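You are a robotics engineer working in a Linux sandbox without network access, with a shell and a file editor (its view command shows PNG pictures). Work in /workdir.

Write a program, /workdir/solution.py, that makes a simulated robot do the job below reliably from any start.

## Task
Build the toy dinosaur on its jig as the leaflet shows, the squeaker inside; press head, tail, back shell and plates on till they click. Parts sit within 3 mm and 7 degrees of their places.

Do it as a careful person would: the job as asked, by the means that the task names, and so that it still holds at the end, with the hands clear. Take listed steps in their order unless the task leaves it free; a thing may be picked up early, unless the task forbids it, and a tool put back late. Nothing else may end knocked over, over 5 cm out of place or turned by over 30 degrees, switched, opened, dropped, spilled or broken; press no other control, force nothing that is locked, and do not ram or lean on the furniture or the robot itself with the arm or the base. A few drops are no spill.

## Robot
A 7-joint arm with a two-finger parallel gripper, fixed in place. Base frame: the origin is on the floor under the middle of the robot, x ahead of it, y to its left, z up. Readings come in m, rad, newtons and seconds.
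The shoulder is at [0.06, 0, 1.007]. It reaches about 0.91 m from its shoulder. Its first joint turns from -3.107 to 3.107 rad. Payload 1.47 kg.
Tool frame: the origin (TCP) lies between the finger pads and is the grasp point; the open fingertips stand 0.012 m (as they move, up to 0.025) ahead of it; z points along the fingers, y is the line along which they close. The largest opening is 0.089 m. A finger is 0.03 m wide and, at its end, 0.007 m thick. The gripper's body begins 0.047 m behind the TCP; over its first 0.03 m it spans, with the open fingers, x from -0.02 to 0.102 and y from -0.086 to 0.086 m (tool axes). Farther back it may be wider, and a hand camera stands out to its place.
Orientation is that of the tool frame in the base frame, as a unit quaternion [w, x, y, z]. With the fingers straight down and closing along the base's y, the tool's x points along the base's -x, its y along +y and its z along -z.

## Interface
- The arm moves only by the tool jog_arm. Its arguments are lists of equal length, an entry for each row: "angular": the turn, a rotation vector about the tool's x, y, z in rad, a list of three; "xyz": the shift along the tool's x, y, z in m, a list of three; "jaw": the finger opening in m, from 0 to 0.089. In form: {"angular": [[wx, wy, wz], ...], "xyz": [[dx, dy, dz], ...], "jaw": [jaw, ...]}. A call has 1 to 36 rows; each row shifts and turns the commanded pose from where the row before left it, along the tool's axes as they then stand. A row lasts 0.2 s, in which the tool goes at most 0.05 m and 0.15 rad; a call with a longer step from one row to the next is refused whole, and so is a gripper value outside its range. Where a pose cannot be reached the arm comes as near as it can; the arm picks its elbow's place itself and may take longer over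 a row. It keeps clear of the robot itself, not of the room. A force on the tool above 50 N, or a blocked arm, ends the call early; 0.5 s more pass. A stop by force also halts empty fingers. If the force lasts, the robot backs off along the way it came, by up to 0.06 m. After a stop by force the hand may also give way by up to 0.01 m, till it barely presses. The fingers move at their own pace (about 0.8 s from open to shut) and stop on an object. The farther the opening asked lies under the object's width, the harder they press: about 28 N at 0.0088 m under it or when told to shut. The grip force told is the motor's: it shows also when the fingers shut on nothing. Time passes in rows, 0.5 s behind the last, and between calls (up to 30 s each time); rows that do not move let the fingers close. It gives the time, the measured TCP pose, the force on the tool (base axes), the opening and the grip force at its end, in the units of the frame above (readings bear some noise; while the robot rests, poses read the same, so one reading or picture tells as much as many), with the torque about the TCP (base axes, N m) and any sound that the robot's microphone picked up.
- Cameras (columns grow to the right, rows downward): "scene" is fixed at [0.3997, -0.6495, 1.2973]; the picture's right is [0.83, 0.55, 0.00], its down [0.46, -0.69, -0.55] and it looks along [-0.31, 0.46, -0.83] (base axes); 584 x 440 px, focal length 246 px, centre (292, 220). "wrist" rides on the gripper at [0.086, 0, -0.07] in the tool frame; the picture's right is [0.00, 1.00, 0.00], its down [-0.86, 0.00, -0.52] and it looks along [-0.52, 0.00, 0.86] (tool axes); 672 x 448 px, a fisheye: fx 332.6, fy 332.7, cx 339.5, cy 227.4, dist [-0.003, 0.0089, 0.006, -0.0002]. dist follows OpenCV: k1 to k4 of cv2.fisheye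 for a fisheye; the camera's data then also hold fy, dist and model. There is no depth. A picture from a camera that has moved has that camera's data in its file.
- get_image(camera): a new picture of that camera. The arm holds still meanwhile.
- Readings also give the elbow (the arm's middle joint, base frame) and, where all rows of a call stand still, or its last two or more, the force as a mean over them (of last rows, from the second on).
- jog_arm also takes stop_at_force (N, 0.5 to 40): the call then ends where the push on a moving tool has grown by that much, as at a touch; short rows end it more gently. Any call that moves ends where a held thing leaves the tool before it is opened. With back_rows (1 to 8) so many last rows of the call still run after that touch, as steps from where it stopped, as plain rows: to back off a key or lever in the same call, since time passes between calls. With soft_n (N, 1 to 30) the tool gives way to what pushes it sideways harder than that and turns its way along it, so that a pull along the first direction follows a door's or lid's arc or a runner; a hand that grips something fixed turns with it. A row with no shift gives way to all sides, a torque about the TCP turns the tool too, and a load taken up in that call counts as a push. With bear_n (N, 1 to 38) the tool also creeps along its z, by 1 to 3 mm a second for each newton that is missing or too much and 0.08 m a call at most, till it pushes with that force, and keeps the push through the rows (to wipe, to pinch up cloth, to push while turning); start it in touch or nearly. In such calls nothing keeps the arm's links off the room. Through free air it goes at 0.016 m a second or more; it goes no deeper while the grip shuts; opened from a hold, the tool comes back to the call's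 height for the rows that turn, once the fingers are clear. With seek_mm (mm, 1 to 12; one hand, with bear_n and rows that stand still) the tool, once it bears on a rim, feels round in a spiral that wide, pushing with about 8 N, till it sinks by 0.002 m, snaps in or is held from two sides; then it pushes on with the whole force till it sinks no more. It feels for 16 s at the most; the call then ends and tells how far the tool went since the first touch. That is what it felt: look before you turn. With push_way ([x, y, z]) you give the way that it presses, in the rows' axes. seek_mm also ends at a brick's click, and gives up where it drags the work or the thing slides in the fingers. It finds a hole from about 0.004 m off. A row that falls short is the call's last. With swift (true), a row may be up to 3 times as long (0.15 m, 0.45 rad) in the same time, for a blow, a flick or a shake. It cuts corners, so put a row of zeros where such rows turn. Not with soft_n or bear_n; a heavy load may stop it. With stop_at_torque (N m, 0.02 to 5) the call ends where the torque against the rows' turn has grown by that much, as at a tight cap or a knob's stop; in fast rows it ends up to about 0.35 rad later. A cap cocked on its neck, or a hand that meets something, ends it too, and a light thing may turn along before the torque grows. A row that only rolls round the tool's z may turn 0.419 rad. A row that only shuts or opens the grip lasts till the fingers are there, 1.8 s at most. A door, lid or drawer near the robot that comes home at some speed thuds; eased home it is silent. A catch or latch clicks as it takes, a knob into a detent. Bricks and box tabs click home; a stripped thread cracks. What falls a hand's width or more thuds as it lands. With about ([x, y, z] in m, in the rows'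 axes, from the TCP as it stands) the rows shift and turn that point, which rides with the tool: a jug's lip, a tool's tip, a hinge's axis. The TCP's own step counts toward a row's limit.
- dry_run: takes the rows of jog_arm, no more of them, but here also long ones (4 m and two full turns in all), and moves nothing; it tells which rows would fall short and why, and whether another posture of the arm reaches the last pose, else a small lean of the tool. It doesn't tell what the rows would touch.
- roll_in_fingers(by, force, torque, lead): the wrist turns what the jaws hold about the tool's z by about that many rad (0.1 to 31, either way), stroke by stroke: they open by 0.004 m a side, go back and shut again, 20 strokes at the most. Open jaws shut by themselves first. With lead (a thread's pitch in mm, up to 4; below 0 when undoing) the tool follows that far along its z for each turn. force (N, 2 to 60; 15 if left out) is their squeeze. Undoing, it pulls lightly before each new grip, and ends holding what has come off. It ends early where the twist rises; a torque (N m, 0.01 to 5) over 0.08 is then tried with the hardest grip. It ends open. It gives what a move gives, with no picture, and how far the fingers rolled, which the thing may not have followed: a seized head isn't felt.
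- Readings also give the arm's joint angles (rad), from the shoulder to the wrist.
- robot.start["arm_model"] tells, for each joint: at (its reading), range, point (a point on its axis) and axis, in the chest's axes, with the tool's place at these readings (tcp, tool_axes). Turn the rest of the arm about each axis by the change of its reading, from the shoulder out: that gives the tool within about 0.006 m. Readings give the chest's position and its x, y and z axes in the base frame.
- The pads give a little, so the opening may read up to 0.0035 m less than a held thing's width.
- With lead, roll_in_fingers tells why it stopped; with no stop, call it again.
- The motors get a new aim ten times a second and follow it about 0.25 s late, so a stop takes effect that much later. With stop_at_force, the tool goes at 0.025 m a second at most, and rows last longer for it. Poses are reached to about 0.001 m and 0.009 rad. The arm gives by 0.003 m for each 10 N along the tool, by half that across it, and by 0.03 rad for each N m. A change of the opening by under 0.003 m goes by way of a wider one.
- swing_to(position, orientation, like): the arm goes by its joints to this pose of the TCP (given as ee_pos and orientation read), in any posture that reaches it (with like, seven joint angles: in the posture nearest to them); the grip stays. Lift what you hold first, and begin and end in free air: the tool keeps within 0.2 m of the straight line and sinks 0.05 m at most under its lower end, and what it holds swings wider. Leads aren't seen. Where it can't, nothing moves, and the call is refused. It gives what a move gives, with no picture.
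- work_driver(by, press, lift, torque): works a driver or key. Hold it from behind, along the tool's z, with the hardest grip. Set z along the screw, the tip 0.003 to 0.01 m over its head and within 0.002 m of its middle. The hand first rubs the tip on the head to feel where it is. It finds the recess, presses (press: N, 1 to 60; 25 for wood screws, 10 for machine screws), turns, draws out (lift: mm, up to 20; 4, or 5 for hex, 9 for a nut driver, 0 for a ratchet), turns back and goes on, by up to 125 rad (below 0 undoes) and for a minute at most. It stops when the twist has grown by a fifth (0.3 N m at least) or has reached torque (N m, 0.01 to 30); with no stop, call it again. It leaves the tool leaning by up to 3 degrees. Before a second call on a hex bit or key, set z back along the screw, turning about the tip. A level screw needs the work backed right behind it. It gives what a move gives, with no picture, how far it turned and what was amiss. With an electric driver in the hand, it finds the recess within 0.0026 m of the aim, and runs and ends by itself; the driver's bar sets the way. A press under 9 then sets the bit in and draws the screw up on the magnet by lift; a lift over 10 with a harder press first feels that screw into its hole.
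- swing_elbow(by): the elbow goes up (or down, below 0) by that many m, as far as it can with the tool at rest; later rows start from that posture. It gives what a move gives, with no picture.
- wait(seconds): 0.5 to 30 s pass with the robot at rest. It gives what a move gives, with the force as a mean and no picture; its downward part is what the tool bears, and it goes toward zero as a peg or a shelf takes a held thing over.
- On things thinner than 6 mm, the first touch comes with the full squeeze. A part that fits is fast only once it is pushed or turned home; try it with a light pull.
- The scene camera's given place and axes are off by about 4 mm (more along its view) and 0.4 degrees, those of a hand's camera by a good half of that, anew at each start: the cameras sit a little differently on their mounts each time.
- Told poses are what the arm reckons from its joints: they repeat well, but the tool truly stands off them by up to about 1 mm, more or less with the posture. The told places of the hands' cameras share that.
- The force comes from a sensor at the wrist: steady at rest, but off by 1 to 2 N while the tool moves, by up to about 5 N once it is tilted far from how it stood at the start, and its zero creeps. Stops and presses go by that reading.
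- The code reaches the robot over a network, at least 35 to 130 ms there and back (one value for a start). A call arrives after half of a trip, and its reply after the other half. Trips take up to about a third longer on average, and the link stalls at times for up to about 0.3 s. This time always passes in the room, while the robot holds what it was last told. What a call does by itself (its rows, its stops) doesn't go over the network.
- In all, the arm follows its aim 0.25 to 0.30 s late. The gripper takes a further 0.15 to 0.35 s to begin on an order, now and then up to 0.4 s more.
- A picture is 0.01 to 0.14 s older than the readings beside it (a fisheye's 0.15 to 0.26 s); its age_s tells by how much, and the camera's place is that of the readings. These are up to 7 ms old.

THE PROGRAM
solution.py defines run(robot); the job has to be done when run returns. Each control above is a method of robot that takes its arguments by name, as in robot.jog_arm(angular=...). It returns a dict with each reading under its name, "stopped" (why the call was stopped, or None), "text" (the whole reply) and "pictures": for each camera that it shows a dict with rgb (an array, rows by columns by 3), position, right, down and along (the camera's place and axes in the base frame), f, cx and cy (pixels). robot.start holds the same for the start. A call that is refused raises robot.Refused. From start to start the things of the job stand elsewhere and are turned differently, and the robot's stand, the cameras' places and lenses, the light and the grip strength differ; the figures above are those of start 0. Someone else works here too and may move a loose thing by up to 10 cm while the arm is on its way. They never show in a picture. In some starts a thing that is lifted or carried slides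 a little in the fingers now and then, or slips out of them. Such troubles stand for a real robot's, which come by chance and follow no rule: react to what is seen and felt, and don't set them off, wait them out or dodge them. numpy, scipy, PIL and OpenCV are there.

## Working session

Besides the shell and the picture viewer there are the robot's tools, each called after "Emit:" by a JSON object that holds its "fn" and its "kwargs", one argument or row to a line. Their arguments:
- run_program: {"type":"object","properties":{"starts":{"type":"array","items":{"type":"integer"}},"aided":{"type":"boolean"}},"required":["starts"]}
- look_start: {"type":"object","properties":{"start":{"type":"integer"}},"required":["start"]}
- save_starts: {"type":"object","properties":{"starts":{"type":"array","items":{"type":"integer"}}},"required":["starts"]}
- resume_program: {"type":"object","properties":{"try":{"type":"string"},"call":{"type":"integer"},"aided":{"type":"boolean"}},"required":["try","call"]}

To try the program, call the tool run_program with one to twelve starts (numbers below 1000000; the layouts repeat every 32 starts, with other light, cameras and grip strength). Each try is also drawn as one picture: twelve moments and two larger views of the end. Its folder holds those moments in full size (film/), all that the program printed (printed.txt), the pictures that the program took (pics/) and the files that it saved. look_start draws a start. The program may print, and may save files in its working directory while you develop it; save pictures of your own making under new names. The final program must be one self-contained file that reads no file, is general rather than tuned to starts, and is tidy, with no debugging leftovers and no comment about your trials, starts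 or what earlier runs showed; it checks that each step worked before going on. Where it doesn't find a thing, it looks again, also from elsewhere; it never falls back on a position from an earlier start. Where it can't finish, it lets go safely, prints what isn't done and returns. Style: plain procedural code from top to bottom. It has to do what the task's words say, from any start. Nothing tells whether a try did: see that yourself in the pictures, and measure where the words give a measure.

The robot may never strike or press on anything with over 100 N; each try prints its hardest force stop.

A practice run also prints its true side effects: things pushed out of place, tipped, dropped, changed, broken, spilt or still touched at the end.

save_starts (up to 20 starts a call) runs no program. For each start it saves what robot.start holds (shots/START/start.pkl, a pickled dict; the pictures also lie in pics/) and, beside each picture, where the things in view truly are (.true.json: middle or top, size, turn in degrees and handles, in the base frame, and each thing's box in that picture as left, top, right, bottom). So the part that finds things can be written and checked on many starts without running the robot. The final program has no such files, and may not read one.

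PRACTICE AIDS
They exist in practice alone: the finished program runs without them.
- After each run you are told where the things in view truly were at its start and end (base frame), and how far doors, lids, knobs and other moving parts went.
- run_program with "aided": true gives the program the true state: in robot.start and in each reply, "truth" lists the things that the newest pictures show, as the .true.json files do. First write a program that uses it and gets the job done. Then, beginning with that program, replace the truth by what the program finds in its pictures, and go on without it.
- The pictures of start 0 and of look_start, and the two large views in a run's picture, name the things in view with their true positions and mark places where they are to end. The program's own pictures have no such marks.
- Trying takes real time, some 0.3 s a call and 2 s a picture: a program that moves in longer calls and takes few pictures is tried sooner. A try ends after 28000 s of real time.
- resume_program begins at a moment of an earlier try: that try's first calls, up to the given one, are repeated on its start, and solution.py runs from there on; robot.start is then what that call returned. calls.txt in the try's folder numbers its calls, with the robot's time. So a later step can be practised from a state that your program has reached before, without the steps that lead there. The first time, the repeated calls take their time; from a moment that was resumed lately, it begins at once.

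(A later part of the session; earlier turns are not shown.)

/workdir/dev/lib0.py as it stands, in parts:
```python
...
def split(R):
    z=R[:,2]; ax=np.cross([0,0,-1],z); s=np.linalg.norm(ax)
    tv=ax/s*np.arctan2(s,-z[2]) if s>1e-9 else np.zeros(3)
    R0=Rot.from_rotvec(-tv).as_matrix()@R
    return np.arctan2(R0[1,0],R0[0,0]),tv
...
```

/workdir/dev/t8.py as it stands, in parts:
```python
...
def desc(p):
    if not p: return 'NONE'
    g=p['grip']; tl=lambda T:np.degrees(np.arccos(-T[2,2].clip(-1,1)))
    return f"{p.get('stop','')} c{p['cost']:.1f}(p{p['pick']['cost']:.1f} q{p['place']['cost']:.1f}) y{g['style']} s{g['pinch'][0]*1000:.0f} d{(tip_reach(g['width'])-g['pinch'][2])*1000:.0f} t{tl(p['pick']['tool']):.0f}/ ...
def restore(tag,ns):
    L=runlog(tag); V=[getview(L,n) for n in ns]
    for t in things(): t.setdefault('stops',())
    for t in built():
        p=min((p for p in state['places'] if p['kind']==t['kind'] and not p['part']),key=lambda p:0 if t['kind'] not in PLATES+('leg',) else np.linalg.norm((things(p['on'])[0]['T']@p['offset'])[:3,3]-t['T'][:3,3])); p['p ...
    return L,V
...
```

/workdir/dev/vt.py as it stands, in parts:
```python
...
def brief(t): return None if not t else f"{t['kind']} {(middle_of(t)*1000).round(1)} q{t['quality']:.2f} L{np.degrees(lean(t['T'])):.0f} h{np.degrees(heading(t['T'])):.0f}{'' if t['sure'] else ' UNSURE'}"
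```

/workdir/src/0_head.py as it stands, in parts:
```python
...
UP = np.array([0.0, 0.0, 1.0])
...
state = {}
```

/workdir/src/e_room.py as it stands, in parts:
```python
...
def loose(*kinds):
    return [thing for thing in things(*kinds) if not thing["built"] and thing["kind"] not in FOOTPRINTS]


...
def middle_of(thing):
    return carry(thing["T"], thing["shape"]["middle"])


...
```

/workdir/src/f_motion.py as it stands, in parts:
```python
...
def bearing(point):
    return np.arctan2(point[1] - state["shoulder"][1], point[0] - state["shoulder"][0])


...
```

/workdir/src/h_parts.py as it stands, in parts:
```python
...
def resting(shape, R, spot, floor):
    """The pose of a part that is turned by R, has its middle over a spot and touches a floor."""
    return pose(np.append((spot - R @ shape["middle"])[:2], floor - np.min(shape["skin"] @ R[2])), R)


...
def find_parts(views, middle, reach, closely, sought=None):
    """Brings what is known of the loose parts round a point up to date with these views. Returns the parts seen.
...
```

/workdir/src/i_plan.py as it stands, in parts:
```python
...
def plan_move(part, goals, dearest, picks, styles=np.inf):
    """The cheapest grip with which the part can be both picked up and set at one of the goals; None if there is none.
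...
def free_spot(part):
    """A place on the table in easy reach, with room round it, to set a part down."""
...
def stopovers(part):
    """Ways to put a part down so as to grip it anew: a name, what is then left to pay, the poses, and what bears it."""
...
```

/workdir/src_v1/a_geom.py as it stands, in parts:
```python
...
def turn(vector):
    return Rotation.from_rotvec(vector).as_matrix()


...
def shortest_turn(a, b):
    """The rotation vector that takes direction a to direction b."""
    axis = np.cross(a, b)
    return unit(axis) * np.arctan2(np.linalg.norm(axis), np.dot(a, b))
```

```bash
cd /workdir && cp -r src src_v2 && tail -5 /tmp/mem.log; awk '{print $4}' /tmp/mem.log | sort -n | tail -1; python3 dev/an.py 024 99 101 104 109 125 110 100 120 121 114
```

```text
00:05:44 Mem: 3984 997 2473 13 756 2986 0.47 1.45 1.76 2/142 18546
00:06:44 Mem: 3984 381 2979 13 869 3603 0.28 1.22 1.66 2/130 18581
00:07:44 Mem: 3984 365 3257 13 605 3618 0.10 0.99 1.55 2/129 18596
00:08:44 Mem: 3984 354 3593 13 279 3630 0.04 0.81 1.45 2/129 18602
00:09:44 Mem: 3984 351 3648 13 216 3633 0.01 0.66 1.35 1/128 18608
2976
== 99
  ( leg c0.1(p0.0 q0.0) y0 s0 d8 t1/0 m7 )
104s c61 v15 set_in ok short -0.2 F[-0.1, 0.3, 0.4] 3N:6.2 5N:0.5 3N:10.4
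  ( back c0.8(p0.1 q0.2) y0 s0 d4 t0/0 m7 )
473s c362 v73 has_stayed False [0. 0. 0.]
473s c362 v73 pick_up False gap 72.9/59.0
745s c572 v116 plan_step small plate c5.3(p2.6 q0.1) y0 s-12 d2 t61/15 m7
797s c611 v123 END cpu 95.592191414 MB 356 [('back', 1)]
== 101
  ( squeaker c0.2(p0.1 q0.1) y0 s0 d6 t13/0 m7 )
340s c227 v49 has_stayed False [0. 0. 0.]
340s c227 v49 pick_up False gap 40.0/25.8
592s c412 v85 plan_step small plate c7.3(p0.3 q3.7) y2.5 s0 d2 t30/30 m7
654s c447 v88 press small plate True 3N:10.3
  ( large plate c0.9(p0.1 q0.0) y0 s6 d6 t0/0 m7 )
732s c501 v100 has_stayed True [0.5 0.3 1.3]
824s c572 v113 plan_step small plate c4.3(p3.1 q0.1) y0 s-10 d5 t15/15 m7
856s c579 v114 come_down FAILED at 13.9
859s c581 v114 pick_up False gap 23.6/10.0
870s c591 v116 plan_step small plate c4.1(p2.9 q0.1) y0 s-10 d5 t15/15 m7
912s c607 v118 aim hand q0.55 [-6.6 -0.3 1.8] [1.3 -1.6 -1. ] truth [2.2 -1.2 -0.8] L4 goal [0.2 -0.6 -0.1]
944s c630 v123 END cpu 160.908618328 MB 351 [('squeaker', 1), ('small plate', 1)]
== 104
76s c35 v11 plan_step leg c5.7(p0.9 q2.4) y0 s-8 d3 t48/45 m7
115s c47 v12 STOPPED stopped in row 2: the held thing left the tool; the commanded pose is now the measured one
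115s c47 v12 pick_up False gap 0.0/22.5
116s c49 v12 give_up LOST leg
156s c73 v19 inspect leg [635.1 -15.3 750.3] r0.07 -> leg [634.9 -14.6 751.2] q0.85 L93 h133 views 3 truth [-0.1 0.4 0.2] L92
166s c79 v21 plan_step leg c7.4(p4.3 q0.7) y0 s-12 d5 t63/30 m3
243s c121 v28 plan_step leg c5.6(p0.8 q2.4) y0 s-8 d3 t50/45 m7
680s c443 v88 plan_step small plate c5.9(p0.3 q1.6) y2.5 s-8 d2 t30/30 m7
704s c458 v90 aim hand q0.60 [-0.4 -0.5 -0.9] [-9.7 1.4 -5.2] truth [-0.7 2.3 -0. ] L27 goal [-0.7 0.8 0.2]
726s c476 v91 press small plate False 3N:17.6 6N:0.3!
733s c483 v93 sits small plate near [1.3 0. -0.8] 1.1 cs0.97
742s c489 v93 press small plate False 3N:15.7 6N:0.8!
750s c496 v95 sits small plate near [1. 0. -0.6] 0.0 cs0.96
760s c502 v95 press small plate False 3N:15.8 6N:0.8
768s c509 v97 sits small plate near [1. -0. -0.5] -0.1 cs0.97
785s c521 v101 plan_step small plate STAGE-slot c5.0(p0.3 q0.1) y0 s3 d4 t8/0 m7
807s c534 v103 aim hand q0.71 [-1.2 0.5 -1. ] [-1.1 -0.3 0.7] truth [-1. 0.6 0.4] L2 goal [-1.3 -2.2 0.3]
840s c557 v108 sits tail near [1.5 -0.1 -1.1] 0.0 cs0.93
846s c563 v110 sits tail near [3.9 1. 1.6] -0.7 cs0.72
  ( large plate c0.9(p0.0 q0.1) y0 s6 d6 t0/0 m7 )
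941s c639 v125 has_stayed True [0.3 0. 1.3]
  ( medium plate c1.2(p0.1 q0.1) y0 s6 d5 t15/15 m7 )
987s c675 v132 has_stayed True [0.1 -0. 1.2]
  ( small plate c0.7(p0.1 q0.2) y0 s6 d5 t15/15 m7 )
1071s c744 v145 sits tail near [1.5 -1. -4.7] 0.8 cs0.93
1080s c752 v147 sits tail near [4.2 -0.6 -4.1] -0.7 cs0.74
1084s c753 v147 END cpu 190.547659057 MB 353 [('leg', 1), ('small plate', 1.25)]
== 109
  ( head c1.6(p0.1 q1.2) y0 s-6 d5 t0/0 m7 )
374s c265 v56 has_stayed True [-0.4 -0.3 -1. ]
422s c304 v62 plan_step tail c4.4(p0.4 q1.7) y2 s6 d5 t0/0 m7
445s c317 v64 aim hand q0.70 [1.3 0.4 -0. ] [-0.2 0.2 0. ] truth [0.3 -1.2 -1.8] L1 goal [-2.3 -0.4 0.2]
449s c321 v65 aim hand q0.69 [0.6 0.2 -0.8] [-0.1 -0.4 -0.2] truth [-0.2 -1. -1.4] L0 goal [-2.2 -0.5 0.2]
724s c538 v106 plan_step small plate c5.9(p5.4 q0.2) y0 s6 d5 t20/15 m7
775s c574 v113 sits small plate near [-1.4 -0.5 0.2] 1.5 cs0.96
784s c581 v115 END cpu 119.544688334 MB 354 []
== 125
  ( head c2.6(p0.4 q0.1) y2 s-3 d9 t0/0 m7 )
388s c276 v57 aim hand q0.67 [-0.7 0.6 -3.6] [-0.1 3.4 0.5] truth [0.6 -0.7 1.1] L3 goal [-0.2 0.9 0.2]
411s c293 v58 press head False 3N:10.3 6N:0.1 9N:0.7 12N:1.1!
418s c300 v60 sits head away [-0.6 0.9 0.3] 0.0 cs-1.00
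440s c318 v66 plan_step head STAGE-upright c7.6(p0.8 q0.4) y2 s3 d6 t15/30 m7
703s c516 v102 plan_step medium plate STAGE-lying c20.6(p2.1 q0.5) y6 s-3 d3 t0/0 m5
744s c544 v106 plan_step medium plate STAGE-asitis c23.7(p1.6 q0.3) y2.5 s0 d2 t1/1 m7
784s c571 v110 plan_step medium plate STAGE-slot c12.3(p3.2 q0.3) y2.5 s-12 d2 t60/30 m7
978s c717 v136 plan_step small plate c6.4(p1.4 q3.7) y0 s-8 d5 t45/45 m7
1012s c739 v139 HEARD pop
1026s c749 v139 press small plate True 3N:10.2
1040s c762 v143 sits head near [0. 1.4 -1.9] 1.0 cs0.92
1048s c769 v145 sits tail near [-3.3 0.6 -1.5] 0.5 cs0.83
1057s c776 v147 sits tail near [2.1 -0.4 -3.7] 0.2 cs0.81
1060s c777 v147 END cpu 152.473241652 MB 353 [('head', 1.25), ('medium plate', 0.75)]
== 110
  ( small plate c0.2(p0.1 q0.1) y0 s0 d5 t15/15 m7 )
539s c401 v81 has_stayed True [-0.1 0.3 -1. ]
  ( large plate c0.9(p0.1 q0.0) y0 s6 d6 t0/0 m7 )
636s c474 v95 has_stayed True [0.7 -0.2 1.9]
  ( small plate c0.6(p0.2 q0.1) y0 s-6 d5 t15/15 m7 )
734s c549 v109 has_stayed True [-0.3 0.4 -1.4]
774s c582 v115 sits tail near [3. -0.9 -0.7] 0.9 cs0.81
782s c589 v117 sits tail near [3.2 -1.4 -4.7] 2.0 cs0.75
785s c590 v117 END cpu 90.77367155 MB 348 []
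== 100
  ( leg c1.0(p0.7 q0.2) y0 s0 d8 t14/15 m7 )
128s c63 v15 set_in ok short -0.1 F[0.2, 0.4, 0.4] 3N:6.3 5N:0.0 3N:10.5
  ( leg c0.0(p0.0 q0.0) y0 s0 d8 t1/0 m7 )
179s c106 v23 set_in ok short 0.1 F[-0.1, 1.2, 0.8] 3N:7.3 5N:-0.4 3N:9.4
382s c276 v57 plan_step head c4.0(p0.8 q0.2) y2 s0 d3 t15/15 m5
426s c308 v60 press head False 3N:14.4 6N:-0.1 9N:0.1 12N:-0.2 16N:0.5!
434s c315 v62 sits head away [0.2 -0.1 0.2] -0.3 cs-1.00
457s c333 v68 plan_step head STAGE-upright c6.2(p0.2 q0.3) y2 s-3 d9 t30/15 m7
860s c644 v125 plan_step small plate c5.4(p1.0 q2.7) y0 s3 d2 t45/45 m7
880s c656 v126 STOPPED the held thing left the tool; the commanded pose is now the measured one
880s c656 v126 travel FAILED miss 575.5 goal [453. -251.5 918.7] j [-0.4 0.6 0. 1.3 -0.3 1.9 2.7] at [-0.6 1. -0.2 1.1 0.3 0.7 -0.1]
881s c657 v126 give_up LOST small plate
913s c683 v134 sits tail near [3.1 -0.8 -2.2] 1.2 cs0.76
921s c690 v136 plan_step small plate STAGE-slot c22.1(p12.3 q1.0) y2.5 s-12 d2 t60/30 m7
970s c709 v138 aim hand q0.59 [-0.4 -0.3 -0.8] [21.1 2. -10.4] truth [-0.5 0.8 0.8] L24 goal [-1.1 0.3 0. ]
  ( small plate c1.8(p0.6 q0.1) y0 s-8 d4 t2/0 m7 )
1042s c764 v148 END cpu 138.778590471 MB 352 [('head', 1.25), ('small plate', 1.25)]
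== 120
  ( leg c0.1(p0.1 q0.1) y0 s0 d8 t1/0 m7 )
219s c146 v33 has_stayed False [0. 0. 0.]
219s c146 v33 pick_up False gap 36.0/22.5
443s c323 v69 plan_step tail STAGE-upright c12.9(p3.5 q0.7) y4 s8 d2 t19/18 m3
486s c352 v73 plan_step tail c3.3(p1.6 q1.4) y0 s6 d5 t0/0 m7
731s c545 v110 plan_step medium plate c5.1(p1.3 q1.8) y0 s-6 d5 t60/60 m7
792s c589 v117 plan_step small plate c3.4(p0.7 q2.1) y0 s6 d5 t30/30 m7
857s c629 v124 sits head near [1.9 -1.8 -2.4] 0.7 cs0.94
872s c638 v126 END cpu 125.672089699 MB 352 [('leg', 1), ('tail', 0.25)]
== 121
73s c34 v11 plan_step leg c4.3(p1.9 q0.4) y0 s-8 d3 t65/30 m7
98s c41 v12 has_stayed True [-0.3 -0.5 -0.9]
  ( leg c0.3(p0.1 q0.2) y0 s0 d8 t14/15 m7 )
174s c104 v22 set_in ok short 0.3 F[-0.5, 0.1, 0.6] 3N:7.0 5N:-0.1 3N:6.8 5N:2.2
435s c315 v63 plan_step tail NONE
455s c327 v67 plan_step tail STAGE-upright c18.0(p6.8 q2.2) y4 s8 d2 t31/31 m3
710s c519 v102 inspect large [184.5 825.4 750.5] r0.07 -> None views 3
746s c530 v105 inspect large [101.7 742. 750.5] r0.07 -> None views 3
816s c575 v114 plan_step medium plate c5.0(p1.2 q1.3) y0 s-8 d5 t60/60 m7
829s c582 v115 has_stayed True [-0.7 -0.4 0.9]
  ( small plate c0.7(p0.1 q0.1) y0 s6 d5 t15/15 m7 )
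920s c652 v126 sits small plate near [-2.2 0.5 1. ] -0.8 cs0.93
931s c659 v128 END cpu 167.767249951 MB 353 [('tail', 2.25)]
== 114
493s c351 v71 plan_step back STAGE-upright c9.0(p1.4 q0.1) y4 s0 d5 t8/8 m7
642s c456 v89 plan_step medium plate STAGE-lying c20.3(p1.6 q0.3) y2.5 s8 d2 t3/0 m7
686s c483 v93 plan_step medium plate STAGE-asitis c23.9(p1.7 q0.4) y2.5 s0 d2 t3/3 m7
727s c510 v97 plan_step medium plate STAGE-slot c18.8(p9.6 q0.4) y2.5 s-12 d2 t61/30 m7
761s c528 v99 aim hand q0.72 [-1. 1.1 -0.4] [10.3 2.3 -10.9] truth [0.7 -1.6 0.8] L15 goal [-0.6 -2.1 0.1]
  ( medium plate c1.3(p0.4 q0.0) y0 s6 d5 t0/0 m7 )
797s c550 v103 has_stayed True [0.3 0.2 1.5]
938s c654 v123 plan_step small plate STAGE-lying c21.7(p2.2 q0.2) y2.5 s12 d2 t0/0 m5
980s c680 v127 plan_step small plate STAGE-slot c12.8(p3.1 q0.9) y2.5 s-12 d2 t60/30 m7
1012s c701 v129 aim hand q0.75 [-0. 1.4 -0.1] [0.2 2.9 -0.9] truth [-0.7 -1.7 -0.3] L1 goal [-0.3 -2.4 0.2]
1017s c705 v130 aim hand q0.83 [-0.6 0. 0.1] [-0.2 1.6 -0.1] truth [-1. -1.8 -0.1] L3 goal [-0.3 -2.4 0.4]
  ( small plate c1.8(p0.6 q0.4) y0 s6 d4 t1/0 m7 )
1052s c731 v133 HEARD thud
1052s c731 v133 STOPPED the held thing left the tool; the commanded pose is now the measured one
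1052s c731 v133 travel FAILED miss 481.8 goal [397.7 74.8 927. ] j [0.2 -0.4 0. 2.5 0. 1. 0.2] at [-0.6 0.2 0. 2.2 -0. 0.8 -2. ]
1053s c732 v133 give_up LOST small plate
1085s c757 v141 sits head near [2.7 -0.5 -0.4] -0.1 cs0.91
1094s c764 v143 plan_step small plate STAGE-slot c15.2(p5.5 q0.9) y2.5 s-12 d2 t60/30 m7
1125s c782 v145 aim hand q0.75 [-0. 1.5 1. ] [0.4 1.9 -0.1] truth [-0.4 -2.2 0.6] L1 goal [0. -2.4 0.2]
1130s c786 v146 aim hand q0.80 [-0.4 0.2 0.5] [-0.2 1. -0.5] truth [-1.4 -2.3 0.3] L2 goal [0. -2.4 0.4]
  ( small plate c1.5(p0.3 q0.0) y0 s8 d4 t0/0 m7 )
1193s c834 v155 sits head near [2.5 -1.1 -0.9] 0.3 cs0.88
1202s c841 v157 sits back near [2.3 -1. -0.3] 0.2 cs0.73
1212s c848 v159 END cpu 143.668586543 MB 354 [('back', 0.25), ('medium plate', 0.75), ('small plate', 1.75)]
```

View /workdir/runs/024_start114/film.png

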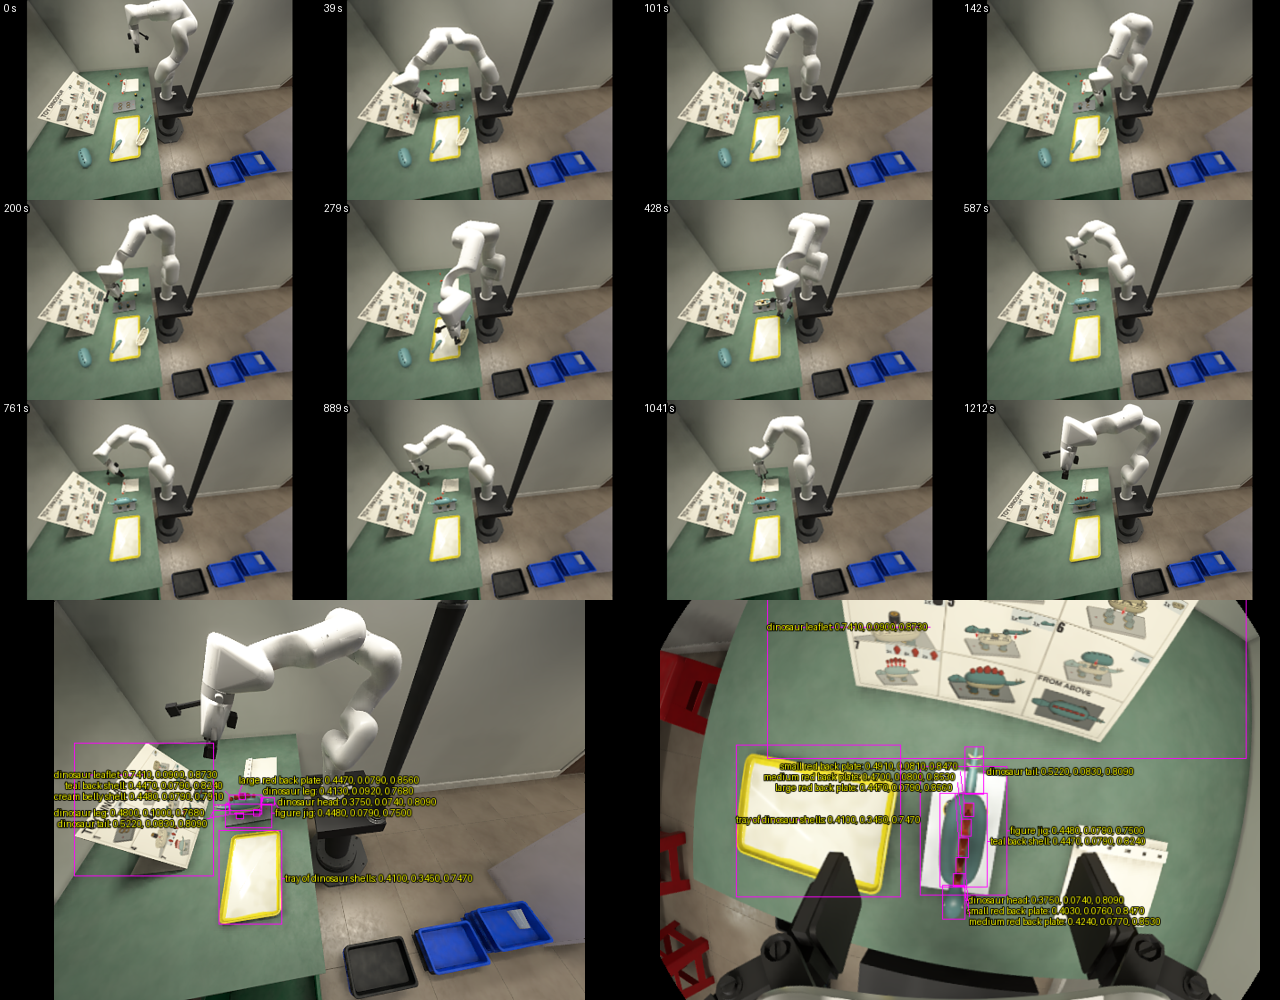

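```bash
cd /workdir && for s in 125 100; do echo == $s; grep -n "" runs/024_start$s/trace.txt | sed -n "/plan_step head/,/plan_step tail/p" | cut -d: -f2- | sed 's/  */ /g' | cut -c1-170 | head -28; done; echo; grep -h -A12 "plan_step head.* y2" runs/02[23]_start*/trace.txt | grep "plan_step head\|set_in\|press\|sits" | sed 's/  */ /g' | cut -c1-150 | head -40
```

```text
== 125
365s c262 v55 plan_step head c2.6(p0.4 q0.1) y2 s-3 d9 t0/0 m7
379s c269 v56 come_down floor 0.0 miss [-0.5 0.6 0.3]
383s c272 v56 pick_up True gap 27.6/27.0
388s c276 v57 aim hand q0.67 [-0.7 0.6 -3.6] [-0.1 3.4 0.5] truth [ 0.6 -0.7 1.1] L3 goal [-0.2 0.9 0.2]
393s c280 v58 aim hand q0.74 [-0.4 -0. 0.3] [-0.3 0.1 0. ] truth [ 0.6 -1. 1.3] L0 goal [-0.7 0.8 0.3]
396s c282 v58 set_in ok short 6.2 F[1.4, -0.7, 2.2] 4N:11.3!
411s c293 v58 press head False 3N:10.3 6N:0.1 9N:0.7 12N:1.1!
418s c300 v60 sits head away [-0.6 0.9 0.3] 0.0 cs-1.00
424s c306 v62 sits head away [-0.6 0.9 0.3] 0.0 cs-1.00
431s c312 v64 inspect head [ 594.6 -254.3 808.6] r0.16 -> head [ 616.6 -250.8 778.1] q0.79 L46 h11 views 2 truth [-0.4 0.2 -2.9] L45
440s c318 v66 inspect head [ 616.6 -250.8 778.1] r0.07 -> head [ 617.2 -251.1 780.2] q0.75 L45 h11 views 2 truth [ 0.2 -0.1 -0.8] L45
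440s c318 v66 plan_step head STAGE-upright c7.6(p0.8 q0.4) y2 s3 d6 t15/30 m7
460s c325 v67 come_down floor 0.0 miss [-0.3 -0.2 0.6]
464s c328 v67 pick_up True gap 27.6/27.0
470s c333 v68 aim hand q0.66 [ 0.1 0.7 -0.7] [ 0.3 -0.1 0.1] truth [-0.7 -0.7 0.2] L0 goal [0. 0. 0.]
488s c346 v70 inspect head [ 492.5 -122.5 754.9] r0.07 -> head [ 492.3 -123.5 754.9] q0.88 L0 h150 views 2 truth [ 0.3 -0.5 -0.1] L0
495s c352 v72 sits belly home [-0.6 -0.3 0.1] -0.1 cs0.85
495s c352 v72 sits squeaker home [-0.2 0.2 0.3] 0.0 cs0.99
495s c352 v72 plan_step head c1.7(p0.0 q1.4) y0 s-6 d5 t0/0 m7
510s c362 v73 pick_up True gap 18.0/18.3
516s c366 v74 aim hand q0.69 [ 0.3 -0.7 -0.2] [-0.1 0.6 1. ] truth [ 0.1 -0.3 0.5] L0 goal [-0.6 0.5 0.1]
520s c370 v75 aim hand q0.67 [ 0.1 -0.5 0.2] [0.1 0.3 0.4] truth [-0.4 -0.8 -0.2] L0 goal [-0.4 0.5 0.2]
523s c372 v75 set_in ok short 6.9 F[-0.1, -0.1, 0.9] 4N:10.7
538s c381 v75 HEARD snap
539s c382 v75 press head True 3N:5.0 6N:0.7 9N:4.7
546s c389 v77 sits head home [-0.1 0.4 0.1] 0.8 cs0.83
555s c396 v79 inspect tail [304.8 11.2 753. ] r0.07 -> tail [308.4 8. 752.9] q0.82 L0 h-5 views 2 truth [ 0.4 0. -2.1] L0
555s c396 v79 plan_step tail c2.2(p0.1 q1.2) y0 s6 d3 t15/15 m7
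== 100
382s c276 v57 plan_step head c4.0(p0.8 q0.2) y2 s0 d3 t15/15 m5
395s c283 v58 come_down floor 0.0 miss [0.6 0.8 0. ]
399s c286 v58 pick_up True gap 28.1/27.0
404s c290 v59 aim hand q0.71 [ 0.9 -0.8 -0.2] [0. 0. 0.] truth [-0.4 1.2 0.3] L0 goal [ 0.3 0.9 -0.2]
408s c294 v60 aim hand q0.74 [ 0.5 -0.1 -0.5] [ 0. 0.1 -0.1] truth [-0.1 0.5 0.8] L0 goal [ 0.2 -0.1 0.2]
410s c296 v60 set_in ok short 5.3 F[0.0, 0.9, 1.5] 4N:12.9!
426s c308 v60 press head False 3N:14.4 6N:-0.1 9N:0.1 12N:-0.2 16N:0.5!
434s c315 v62 sits head away [ 0.2 -0.1 0.2] -0.3 cs-1.00
440s c321 v64 sits head away [ 0.2 -0.1 0.2] -0.3 cs-1.00
446s c327 v66 inspect head [ 461.2 -251. 809.4] r0.16 -> head [ 484.2 -250.9 779.4] q0.84 L45 h1 views 2 truth [ 1.2 1.1 -1.6] L44
457s c333 v68 inspect head [ 484.2 -250.9 779.4] r0.07 -> head [ 483.9 -251.3 780.5] q0.85 L45 h1 views 2 truth [ 0.9 0.7 -0.5] L44
457s c333 v68 plan_step head STAGE-upright c6.2(p0.2 q0.3) y2 s-3 d9 t30/15 m7
477s c343 v69 pick_up True gap 27.5/27.0
482s c349 v70 aim hand q0.73 [-0.5 -0.7 -0.9] [-0.3 0.3 0.7] truth [-0.5 0.9 0.8] L2 goal [0. 0. 0.]
500s c362 v72 inspect head [702.5 127.5 755. ] r0.07 -> head [702.3 128.2 755. ] q0.88 L0 h0 views 2 truth [ 0.3 1.2 -0. ] L0
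509s c369 v74 sits belly home [-0.6 0. 0.2] 0.0 cs0.89
509s c369 v74 sits squeaker home [ 0.1 -0.2 0.1] 0.0 cs0.91
509s c369 v74 plan_step head c1.6(p0.1 q1.2) y0 s6 d5 t0/0 m7
521s c376 v75 come_down floor 0.0 miss [ 0.2 -0.2 1. ]
524s c379 v75 pick_up True gap 18.0/18.3
529s c383 v76 aim hand q0.74 [-0.2 -0.4 -0.6] [-0.1 0.4 0.8] truth [0.8 0.4 0.9] L0 goal [-0.2 0.3 0.2]
534s c387 v77 aim hand q0.76 [ 0.4 -0. -0.2] [-0.1 0.1 0. ] truth [0.3 1. 1. ] L1 goal [-0.2 0.1 0.2]
536s c389 v77 set_in ok short 9.0 F[-0.9, 1.2, -0.3] 4N:8.7
548s c398 v77 HEARD snap
549s c399 v77 press head True 3N:5.7 6N:1.9 9N:4.9
556s c406 v79 sits head home [-0.2 0.4 -0.6] 0.2 cs0.92
564s c412 v81 inspect tail [586.1 -31.6 753. ] r0.07 -> tail [584. -33.3 753.1] q0.80 L0 h-89 views 2 truth [ 1. 0.7 -1.9] L0
564s c412 v81 plan_step tail c1.6(p0.1 q1.2) y0 s-6 d5 t0/0 m7

423s c272 v55 plan_step head c2.3(p0.2 q0.0) y2 s0 d9 t0/0 m7
460s c294 v58 set_in FAILED short -3.8 F[-1.2, -0.1, 1.8] 3N:16.2 5N:5.9!
405s c283 v56 plan_step head c2.4(p0.2 q0.0) y2 s3 d9 t0/0 m7
434s c305 v59 set_in ok short 1.3 F[-0.1, 0.0, -0.4] 3N:9.3 5N:7.9
446s c315 v59 press head True 3N:7.1 6N:1.2 9N:5.1
454s c322 v61 sits head home [-0.4 -0.1 0.1] 1.3
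380s c278 v58 plan_step head c2.3(p0.2 q0.1) y2 s0 d9 t0/0 m7
414s c299 v61 set_in ok short -1.8 F[-0.8, 0.1, -0.8] 3N:10.5 5N:8.4
427s c309 v61 press head True 3N:7.4 6N:1.4 9N:4.1
434s c316 v63 sits head home [-0.2 0.3 -0.5] 0.3
458s c314 v67 plan_step head c2.8(p0.0 q0.1) y2 s-3 d6 t0/0 m7
488s c336 v70 set_in FAILED short -1.5 F[1.7, -0.2, 3.9] 3N:14.4 5N:4.6!
465s c314 v61 plan_step head c4.2(p0.9 q0.2) y2 s0 d3 t15/15 m5
501s c336 v64 set_in FAILED short -3.0 F[2.7, -0.5, 1.9] 3N:17.4 5N:3.2!
525s c355 v68 plan_step head c1.4(p0.1 q1.0) y0 s6 d5 t0/0 m7
```

```bash
cd /workdir && grep -h "set_in\|press [ht]\|plan_step [ht]" runs/024_start*/trace.txt | grep -A2 "plan_step [ht]" | grep -v "^--" | sed 's/  */ /g' | cut -d' ' -f4- | cut -c1-110 | paste - - - | sed 's/plan_step //; s/F\[[^]]*\]//' | cut -c1-210; sed -n '/680s/,/785s/p' runs/024_start104/trace.txt | sed 's/  */ /g' | cut -c1-170
```

```text
head c4.0(p0.8 q0.2) y2 s0 d3 t15/15 m5	set_in ok short 5.3  4N:12.9!	press head False 3N:14.4 6N:-0.1 9N:0.1 12N:-0.2 16N:0.5!
head STAGE-upright c6.2(p0.2 q0.3) y2 s-3 d9 t30/15 m7	plan_step head c1.6(p0.1 q1.2) y0 s6 d5 t0/0 m7	set_in ok short 9.0  4N:8.7
press head True 3N:5.7 6N:1.9 9N:4.9	tail c1.6(p0.1 q1.2) y0 s-6 d5 t0/0 m7	set_in ok short 4.7  4N:12.7!
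press tail True 3N:12.4	head c1.8(p0.1 q1.3) y0 s6 d5 t0/0 m7	set_in ok short 6.4  4N:11.8!
press head True 3N:4.6 6N:1.2 9N:1.4	tail c1.7(p0.0 q1.3) y0 s6 d5 t0/0 m7	set_in ok short 4.8  4N:12.9!
press tail True 3N:9.8	head c1.6(p0.0 q1.3) y0 s6 d5 t0/0 m7	set_in ok short 6.1  4N:11.5!
press head True 3N:7.3 6N:1.2 9N:4.4	tail c2.3(p0.1 q1.3) y0 s-6 d3 t15/15 m7	set_in ok short 5.1  4N:12.4!
press tail True 3N:12.5	head c1.6(p0.1 q1.2) y0 s-6 d5 t0/0 m7	set_in ok short 6.4  4N:11.7
press head True 3N:6.9 6N:0.6 9N:4.8	tail c4.4(p0.4 q1.7) y2 s6 d5 t0/0 m7	set_in ok short 4.1  4N:14.7!
press tail True 3N:12.2	head c1.6(p0.0 q1.3) y0 s-6 d5 t0/0 m7	set_in ok short 6.8  4N:11.3
press head True 3N:6.8 6N:0.8 9N:4.6	tail c1.8(p0.1 q1.4) y0 s6 d5 t0/0 m7	set_in ok short 4.8  4N:5.2 4N:4.2 4N:12.8!
press tail True 3N:10.4	head c2.1(p0.1 q0.0) y2 s0 d9 t0/0 m7	set_in ok short 5.2  4N:13.2!
press head True 3N:6.2 6N:1.3 9N:4.6	tail c1.6(p0.0 q1.2) y0 s6 d5 t0/0 m7	set_in ok short 3.6  4N:14.4!
press tail True 3N:12.8	head c2.2(p0.1 q0.1) y2 s0 d9 t0/0 m7	set_in ok short 5.0  4N:13.0!
press head True 3N:6.1 6N:1.8 9N:4.3	tail STAGE-upright c12.9(p3.5 q0.7) y4 s8 d2 t19/18 m3	plan_step tail c3.3(p1.6 q1.4) y0 s6 d5 t0/0 m7
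set_in ok short 4.6  4N:13.6!	press tail True 3N:12.8	head c1.7(p0.0 q1.3) y0 s6 d5 t0/0 m7
set_in ok short 6.2  4N:11.8	press head True 3N:8.4 6N:1.1 9N:0.8 12N:3.8	tail NONE
tail NONE	plan_step tail STAGE-upright c18.0(p6.8 q2.2) y4 s8 d2 t31/31 m3	plan_step tail c1.7(p0.1 q1.3) y0 s-6 d5 t0/0 m7
set_in ok short 4.7  4N:12.7!	press tail True 3N:12.8	head c2.6(p0.4 q0.1) y2 s-3 d9 t0/0 m7
set_in ok short 6.2  4N:11.3!	press head False 3N:10.3 6N:0.1 9N:0.7 12N:1.1!	head STAGE-upright c7.6(p0.8 q0.4) y2 s3 d6 t15/30 m7
head c1.7(p0.0 q1.4) y0 s-6 d5 t0/0 m7	set_in ok short 6.9  4N:10.7	press head True 3N:5.0 6N:0.7 9N:4.7
tail c2.2(p0.1 q1.2) y0 s6 d3 t15/15 m7	set_in ok short 4.0  4N:13.7!	press tail True 3N:12.4
head c1.6(p0.0 q1.3) y0 s-6 d5 t0/0 m7	set_in ok short 5.7  4N:12.6	press head True 3N:6.7 6N:0.9 9N:4.4
tail c1.7(p0.0 q1.3) y0 s-6 d5 t0/0 m7	set_in ok short 5.2  4N:12.5!	press tail True 3N:11.6
680s c443 v88 inspect small [856.3 171.2 754.5] r0.07 -> small plate [851. 169.2 754.3] q0.79 L0 h113 views 2 truth [-1. 1.2 0.3] L0
680s c443 v88 plan_step small plate c5.9(p0.3 q1.6) y2.5 s-8 d2 t30/30 m7
698s c453 v89 pick_up True gap 15.8/15.8
704s c458 v90 aim hand q0.60 [-0.4 -0.5 -0.9] [-9.7 1.4 -5.2] truth [-0.7 2.3 -0. ] L27 goal [-0.7 0.8 0.2]
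708s c462 v91 aim hand q0.69 [0.1 0.2 0.1] [-3.3 -1. -1.7] truth [-1.4 2.4 0.5] L14 goal [-0.6 0.8 0.2]
713s c466 v91 set_in ok short 1.4 F[-1.4, -1.4, 3.4] 3N:8.1 5N:0.2 8N:5.0
726s c476 v91 press small plate False 3N:17.6 6N:0.3!
733s c483 v93 sits small plate near [ 1.3 0. -0.8] 1.1 cs0.97
742s c489 v93 press small plate False 3N:15.7 6N:0.8!
750s c496 v95 sits small plate near [ 1. 0. -0.6] 0.0 cs0.96
760s c502 v95 press small plate False 3N:15.8 6N:0.8
768s c509 v97 sits small plate near [ 1. -0. -0.5] -0.1 cs0.97
774s c515 v99 inspect small [529.3 265. 845.6] r0.16 -> small plate [529.1 263.3 843.6] q0.70 L17 h95 views 2 truth [-0.9 1.3 -2.4] L7
785s c521 v101 inspect small [529.1 263.3 843.6] r0.07 -> small plate [529.4 262.7 845.2] q0.79 L8 h93 views 2 truth [-0.6 0.7 -0.8] L7
```

```bash
cd /workdir && sed -n '/^642s/,/^797s/p' runs/024_start114/trace.txt | sed 's/  */ /g' | cut -c1-170 | grep -v come_down;  sed -n '/^703s/,/^840s/p' runs/024_start125/trace.txt | sed 's/  */ /g' | cut -c1-170 | grep -v come_down; grep -B3 -A3 "tail NONE" runs/024_start121/trace.txt | sed 's/  */ /g' | cut -c1-170; grep -B3 -A6 "FAILED at" runs/024_start101/trace.txt | sed 's/  */ /g' | cut -c1-170
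```

```text
642s c456 v89 inspect medium [ 514.8 -291.5 744.9] r0.07 -> medium plate [ 512.8 -293.3 745.3] q0.82 L91 h-61 views 2 truth [-0.2 -1.3 0.3] L90
642s c456 v89 plan_step medium plate STAGE-lying c20.3(p1.6 q0.3) y2.5 s8 d2 t3/0 m7
663s c467 v90 pick_up True gap 19.4/19.2
667s c470 v91 aim hand q0.67 [ 0.3 1.3 -0.1] [ 3.7 -0.8 0.2] truth [-1. -1.5 1.2] L89 goal [0. 0. 0.]
686s c483 v93 inspect medium [ 322.5 -422.5 744.9] r0.07 -> medium plate [ 322.6 -422.1 745.1] q0.85 L91 h32 views 2 truth [-0.4 -2.1 0.1] L90
686s c483 v93 plan_step medium plate STAGE-asitis c23.9(p1.7 q0.4) y2.5 s0 d2 t3/3 m7
707s c494 v94 pick_up True gap 19.4/19.2
709s c497 v95 aim hand q0.67 [ 0.2 1. -0.2] [ 3.6 -1.1 -0.3] truth [-1. -1.9 0.4] L90 goal [0. 0. 0.]
727s c510 v97 inspect medium [ 322.5 -422.5 745.4] r0.07 -> medium plate [ 323.4 -421.9 745.3] q0.84 L91 h31 views 2 truth [-0.6 -1.9 0.3] L90
727s c510 v97 plan_step medium plate STAGE-slot c18.8(p9.6 q0.4) y2.5 s-12 d2 t61/30 m7
752s c523 v98 pick_up True gap 19.1/19.2
761s c528 v99 aim hand q0.72 [-1. 1.1 -0.4] [ 10.3 2.3 -10.9] truth [ 0.7 -1.6 0.8] L15 goal [-0.6 -2.1 0.1]
767s c532 v100 aim hand q0.84 [-0.6 -0.3 0.4] [0.9 0.9 0.7] truth [-0.6 -1.3 0.3] L3 goal [-0.7 -1.7 0.4]
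773s c536 v100 set_in ok short 1.8 F[0.6, 0.5, 1.1] 3N:13.2 5N:0.0 8N:0.0
785s c546 v102 inspect medium [ 468.3 -282.2 766.5] r0.07 -> medium plate [ 467.2 -282.8 764.2] q0.81 L0 h88 views 2 truth [-0.8 -1.8 -1.8] L0
785s c546 v102 plan_step medium plate c1.3(p0.4 q0.0) y0 s6 d5 t0/0 m7
797s c550 v103 has_stayed True [0.3 0.2 1.5]
703s c516 v102 inspect medium [ 570.6 -336.6 744.7] r0.07 -> medium plate [ 571.1 -337. 744.8] q0.84 L90 h83 views 2 truth [ 0.1 -1. -0.2] L90
703s c516 v102 plan_step medium plate STAGE-lying c20.6(p2.1 q0.5) y6 s-3 d3 t0/0 m5
722s c526 v103 pick_up True gap 36.0/36.0
728s c531 v104 aim hand q0.85 [-1.2 0.4 -0.9] [ 1.4 -0.4 0.1] truth [-0.4 -0.3 0.2] L88 goal [0. 0. 0.]
744s c544 v106 inspect medium [ 492.5 -122.5 744.9] r0.07 -> medium plate [ 492.2 -123.2 744.5] q0.83 L90 h39 views 2 truth [ 0.2 -1.2 -0.5] L90
744s c544 v106 plan_step medium plate STAGE-asitis c23.7(p1.6 q0.3) y2.5 s0 d2 t1/1 m7
765s c555 v107 pick_up True gap 19.6/19.2
767s c558 v108 aim hand q0.50 [ 0.3 1. -0.4] [-1.7 -2.6 -1.4] truth [ 0.1 -1.3 -0.4] L90 goal [0. 0. 0.]
784s c571 v110 inspect medium [ 492.5 -122.5 745.1] r0.07 -> medium plate [ 493. -121.5 744.8] q0.81 L90 h-110 views 2 truth [-0. -0.5 -0.2] L90
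784s c571 v110 plan_step medium plate STAGE-slot c12.3(p3.2 q0.3) y2.5 s-12 d2 t60/30 m7
808s c585 v111 pick_up True gap 19.2/19.2
817s c591 v112 aim hand q0.79 [ 0.4 -0.4 0.3] [1.1 1.2 1.2] truth [-0. -0.2 -0.2] L1 goal [-1.5 0.5 -0.6]
822s c595 v113 aim hand q0.79 [ 0.1 -0.4 -0. ] [-0.3 1.3 -0.2] truth [ 0.3 -0.5 -0.4] L2 goal [-1.1 -0.1 -0.3]
825s c597 v113 set_in ok short 0.2 F[-0.5, 0.8, 0.3] 3N:14.4
839s c609 v115 inspect medium [ 517.4 -380.2 765.8] r0.07 -> medium plate [ 517.1 -379.8 765. ] q0.75 L2 h90 views 2 truth [ 0.1 -0.8 -1. ] L0
839s c609 v115 plan_step medium plate c1.0(p0.1 q0.1) y0 s6 d5 t2/0 m7
857s c619 v116 pick_up True gap 10.0/10.0
861s c623 v117 aim hand q0.80 [-0.2 -0.1 -0.3] [-0.3 -0.2 -0.5] truth [-0.6 0.1 0.4] L1 goal [-0.5 0.1 -0.2]
866s c627 v118 aim hand q0.82 [ 0.2 0. -0.2] [-0.3 -0.1 -0. ] truth [-1. -0.3 0. ] L1 goal [-0.2 0.3 0.2]
869s c629 v118 HEARD snap
869s c629 v118 set_in ok short 0.5 F[0.3, -0.4, 0.5] 3N:14.9
880s c639 v120 sits medium plate home [-0.7 -0.1 0.7] -1.6 cs0.90
886s c645 v122 inspect large [ 516.9 -457.2 769.1] r0.07 -> large plate [ 517.5 -455.9 768.6] q0.79 L0 h90 views 2 truth [-0.5 -0.9 -0.4] L0
886s c645 v122 plan_step large plate c1.0(p0.6 q0.1) y0 s-6 d9 t0/0 m7
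903s c655 v123 pick_up True gap 10.0/10.0
907s c659 v124 aim hand q0.61 [-0.7 0.7 -1.4] [ 0.3 -1.1 1.3] truth [ 0.2 -0.1 0.4] L0 goal [-0.2 0.3 -0.1]
912s c663 v125 aim hand q0.74 [-0.2 -0.2 -0.3] [0.1 0.8 0.1] truth [-0.3 -0.9 0.2] L1 goal [-0.6 0.1 0.3]
915s c665 v125 HEARD snap
915s c665 v125 set_in ok short 0.5 F[-0.2, -0.3, 0.5] 3N:15.4
926s c675 v127 sits large plate home [ 0.4 -0.2 0.2] 0.5 cs0.84
933s c681 v129 inspect medium [ 583.6 -431.9 757.9] r0.07 -> medium plate [ 582.9 -430.9 758. ] q0.78 L0 h24 views 2 truth [-0.1 -0.9 0. ] L0
933s c681 v129 plan_step medium plate c0.7(p0.0 q0.3) y0 s-6 d7 t0/0 m7
947s c691 v130 pick_up True gap 10.0/10.0
951s c695 v131 aim hand q0.56 [ 0.1 0.3 -0.4] [ 0.5 -0.8 0. ] truth [-0.3 -0.5 0.5] L1 goal [-0.6 0.1 -0.5]
956s c699 v132 aim hand q0.63 [ 0.7 0.3 -0.6] [-0. 0.4 0.1] truth [ 1.1 -0.3 1.1] L1 goal [-0.7 -0.1 0.4]
960s c701 v132 HEARD snap
960s c701 v132 set_in ok short 2.3 F[0.5, -0.7, 0.9] 3N:12.5
971s c711 v134 sits medium plate home [ 0.8 -0.1 1. ] -1.3 cs0.84
978s c717 v136 inspect small [ 660.1 -598.3 754.5] r0.07 -> small plate [ 659.3 -596. 754.5] q0.78 L0 h108 views 2 truth [-0.7 -1. 0.5] L0
978s c717 v136 plan_step small plate c6.4(p1.4 q3.7) y0 s-8 d5 t45/45 m7
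996s c727 v137 pick_up True gap 10.0/10.0
1003s c732 v138 aim hand q0.69 [-1. 0.5 -1. ] [-0.2 -0.1 0.1] truth [-0.7 -0.7 -0.5] L1 goal [-1.2 0.6 0.4]
1008s c736 v139 aim hand q0.75 [ 0. 0.3 -0.4] [-0.5 1.5 0.4] truth [-1.3 -1. 0.3] L1 goal [-1.5 0.3 0.3]
1012s c739 v139 HEARD pop
1013s c740 v139 HEARD snap
1013s c740 v139 set_in ok short 3.8 F[-0.3, 1.0, 0.1] 3N:8.2 5N:1.7 8N:1.3
1025s c748 v139 HEARD snap
1026s c749 v139 press small plate True 3N:10.2
1034s c756 v141 sits small plate home [ 0.6 -0.4 1.2] 0.7 cs0.90
1040s c762 v143 sits head near [ 0. 1.4 -1.9] 1.0 cs0.92
1048s c769 v145 sits head home [-0.8 -0.3 1.1] 1.7 cs0.73
1048s c769 v145 sits tail near [-3.3 0.6 -1.5] 0.5 cs0.83
1057s c776 v147 sits tail near [ 2.1 -0.4 -3.7] 0.2 cs0.81
1057s c776 v147 sits back home [-0.4 1.1 -0.9] -0.5 cs0.82
1057s c776 v147 sits small plate home [-0.2 -0.9 1.8] -1.8 cs0.86
1057s c776 v147 sits medium plate home [-0.2 -1. 1.6] 0.2 cs0.79
1057s c776 v147 sits large plate home [-0.2 -1. 1.1] 1.0 cs0.77
1057s c776 v147 sits medium plate home [ 0.2 -0.6 1.4] -1.2 cs0.87
1057s c776 v147 sits small plate home [ 0. -0.3 1.6] 0.7 cs0.97
1060s c777 v147 END cpu 152.473241652 MB 353 [('head', 1.25), ('medium plate', 0.75)]
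418s c302 v59 press head True 3N:8.4 6N:1.1 9N:0.8 12N:3.8
425s c309 v61 sits head home [-0.3 0.3 -0.3] 0.4 cs0.65
435s c315 v63 inspect tail [445. 713.6 753. ] r0.07 -> tail [444.6 713.9 753. ] q0.80 L0 h121 views 2 truth [-0.4 -1.1 -2. ] L0
435s c315 v63 plan_step tail NONE
444s c321 v65 inspect tail [444.6 713.9 753. ] r0.07 -> tail [444.8 714. 753. ] q0.80 L0 h121 views 2 truth [-0.2 -1. -2. ] L0
444s c321 v65 plan_step tail NONE
455s c327 v67 inspect tail [444.8 714. 753. ] r0.07 -> tail [444.7 713.8 753.1] q0.80 L0 h121 views 2 truth [-0.3 -1.2 -1.9] L0
455s c327 v67 plan_step tail STAGE-upright c18.0(p6.8 q2.2) y4 s8 d2 t31/31 m3
475s c337 v68 come_down floor -0.0 miss [-0.2 -0.2 -0.5]
813s c564 v111 sits medium plate home [-0.3 -0.2 0.4] 0.2 cs0.88
824s c572 v113 inspect small [524.4 211.4 753.5] r0.07 -> small plate [525.1 212.6 754.5] q0.78 L0 h62 views 2 truth [ 1.1 -0.4 0.5] L0
824s c572 v113 plan_step small plate c4.3(p3.1 q0.1) y0 s-10 d5 t15/15 m7
856s c579 v114 come_down FAILED at 13.9
859s c581 v114 pick_up False gap 23.6/10.0
870s c591 v116 inspect small [525.2 212.5 754.5] r0.07 -> small plate [525.1 212.7 754.5] q0.80 L0 h61 views 2 truth [ 1.1 -0.3 0.5] L0
870s c591 v116 plan_step small plate c4.1(p2.9 q0.1) y0 s-10 d5 t15/15 m7
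902s c599 v117 come_down floor 0.0 miss [ 0.3 -0.2 0.5]
906s c602 v117 pick_up True gap 10.0/10.0
912s c607 v118 aim hand q0.55 [-6.6 -0.3 1.8] [ 1.3 -1.6 -1. ] truth [ 2.2 -1.2 -0.8] L4 goal [ 0.2 -0.6 -0.1]
```

```bash
cd /workdir && cat > dev/t9.py <<'EOF'
exec(open('/workdir/dev/t8.py').read().split("if __name__")[0])
L,V=restore('024_start114',[92,93])
part=min(loose('medium plate'),key=lambda t:np.linalg.norm(middle_of(t)[:2]-[.322,-.422]))
print(brief(part),free_spot(part),state['table'][:3,3],state['table_size'])
slots=[s for s in stopovers(part) if s[0]=='slot']
keep=state['things']
for bare in (False,True):
  if bare: state['things']=[t for t in keep if t is part or t['built'] or t['kind'] in('board','jig')]
  for spot in ([.3225,-.4225,.74],[.45,-.42,.74],[.55,-.42,.74],[.65,-.42,.74]):
    spot=np.array(spot); out=[]; t0=time.time()
    for aside in np.radians(np.arange(0,360,30)):
        part['T']=resting(part['shape'],turn(UP*(bearing(spot)+aside))@turn([0,-np.pi/2,0])@turn(UP*np.pi/2),spot,spot[2])
        m=plan_move(part,slots[0][2],20,{})
        out.append('-' if not m else f"{m['cost']:.0f}")
    print(bare,spot,round(np.linalg.norm((spot-state['shoulder'])[:2]),2),out,round(time.time()-t0),flush=True)
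EOF
OMP_NUM_THREADS=1 timeout 550 python3 dev/t9.py
```

```text
medium plate [ 322.6 -422.1  745.1] q0.85 L91 h32 [ 0.3225 -0.4225  0.74  ] [0.6225 0.055  0.74  ] [0.42   0.5975]
False [ 0.3225 -0.4225  0.74  ] 0.5 ['9', '9', '10', '-', '-', '-', '-', '17', '9', '9', '10', '9'] 31
False [ 0.45 -0.42  0.74] 0.57 ['9', '9', '13', '-', '-', '-', '-', '-', '12', '9', '9', '11'] 34
False [ 0.55 -0.42  0.74] 0.65 ['12', '9', '12', '-', '-', '-', '-', '-', '-', '9', '9', '10'] 30
False [ 0.65 -0.42  0.74] 0.72 ['12', '9', '16', '-', '-', '-', '-', '-', '-', '-', '12', '9'] 29
True [ 0.3225 -0.4225  0.74  ] 0.5 ['9', '9', '10', '-', '-', '-', '-', '17', '9', '9', '10', '9'] 25
True [ 0.45 -0.42  0.74] 0.57 ['9', '9', '13', '-', '-', '-', '-', '-', '12', '8', '9', '11'] 24
True [ 0.55 -0.42  0.74] 0.65 ['12', '9', '12', '-', '-', '-', '-', '-', '-', '9', '8', '10'] 24
True [ 0.65 -0.42  0.74] 0.72 ['12', '9', '16', '-', '-', '-', '-', '-', '-', '15', '8', '9'] 24
```

```bash
cd /workdir && cat > dev/t9.py <<'EOF'
exec(open('/workdir/dev/t8.py').read().split("if __name__")[0])
for tag,ns,xy in(('024_start114',[91,92],[.3225,-.4225]),('024_start125',[104,105],[.4925,-.1225])):
    L,V=restore(tag,ns)
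    seen=find_parts(V,np.array(xy+[.745]),0.07,True,'medium plate'); part=seen[0]
    print(brief(part),part['T'][2],free_spot(part))
    slots=[s for s in stopovers(part) if s[0]=='slot']
    print([desc(plan_move(part,s[2],25,{})) for s in slots])
    R=part['T'][:3,:3]; R=turn(shortest_turn(R[:,1]*np.sign(R[2,1]),UP))@R
    part['T']=resting(part['shape'],R,middle_of(part),0.74)
    print(brief(part),[desc(plan_move(part,s[2],25,{})) for s in slots])
EOF
OMP_NUM_THREADS=1 timeout 550 python3 dev/t9.py
```

```text
medium plate [ 322.6 -422.1  745.1] q0.85 L91 h32 [-0.0453 -0.9988 -0.0201  0.7454] [ 0.3225 -0.4225  0.74  ]
['NONE', 'NONE']
medium plate [ 322.6 -422.1  744.9] q0.85 L90 h32 [' c9.0(p3.1 q1.1) y2.5 s-12 d2 t60/30 m7', ' c8.2(p3.1 q0.4) y2.5 s-12 d2 t60/30 m7']
medium plate [ 492.2 -123.2  744.5] q0.83 L90 h39 [-0.0219 -0.9997  0.0086  0.7443] [ 0.4925 -0.1225  0.74  ]
['NONE', 'NONE']
medium plate [ 492.2 -123.2  744.9] q0.83 L90 h39 [' c8.2(p3.1 q0.3) y2.5 s-12 d2 t60/30 m7', ' c9.0(p3.1 q1.1) y2.5 s-12 d2 t60/30 m7']
```

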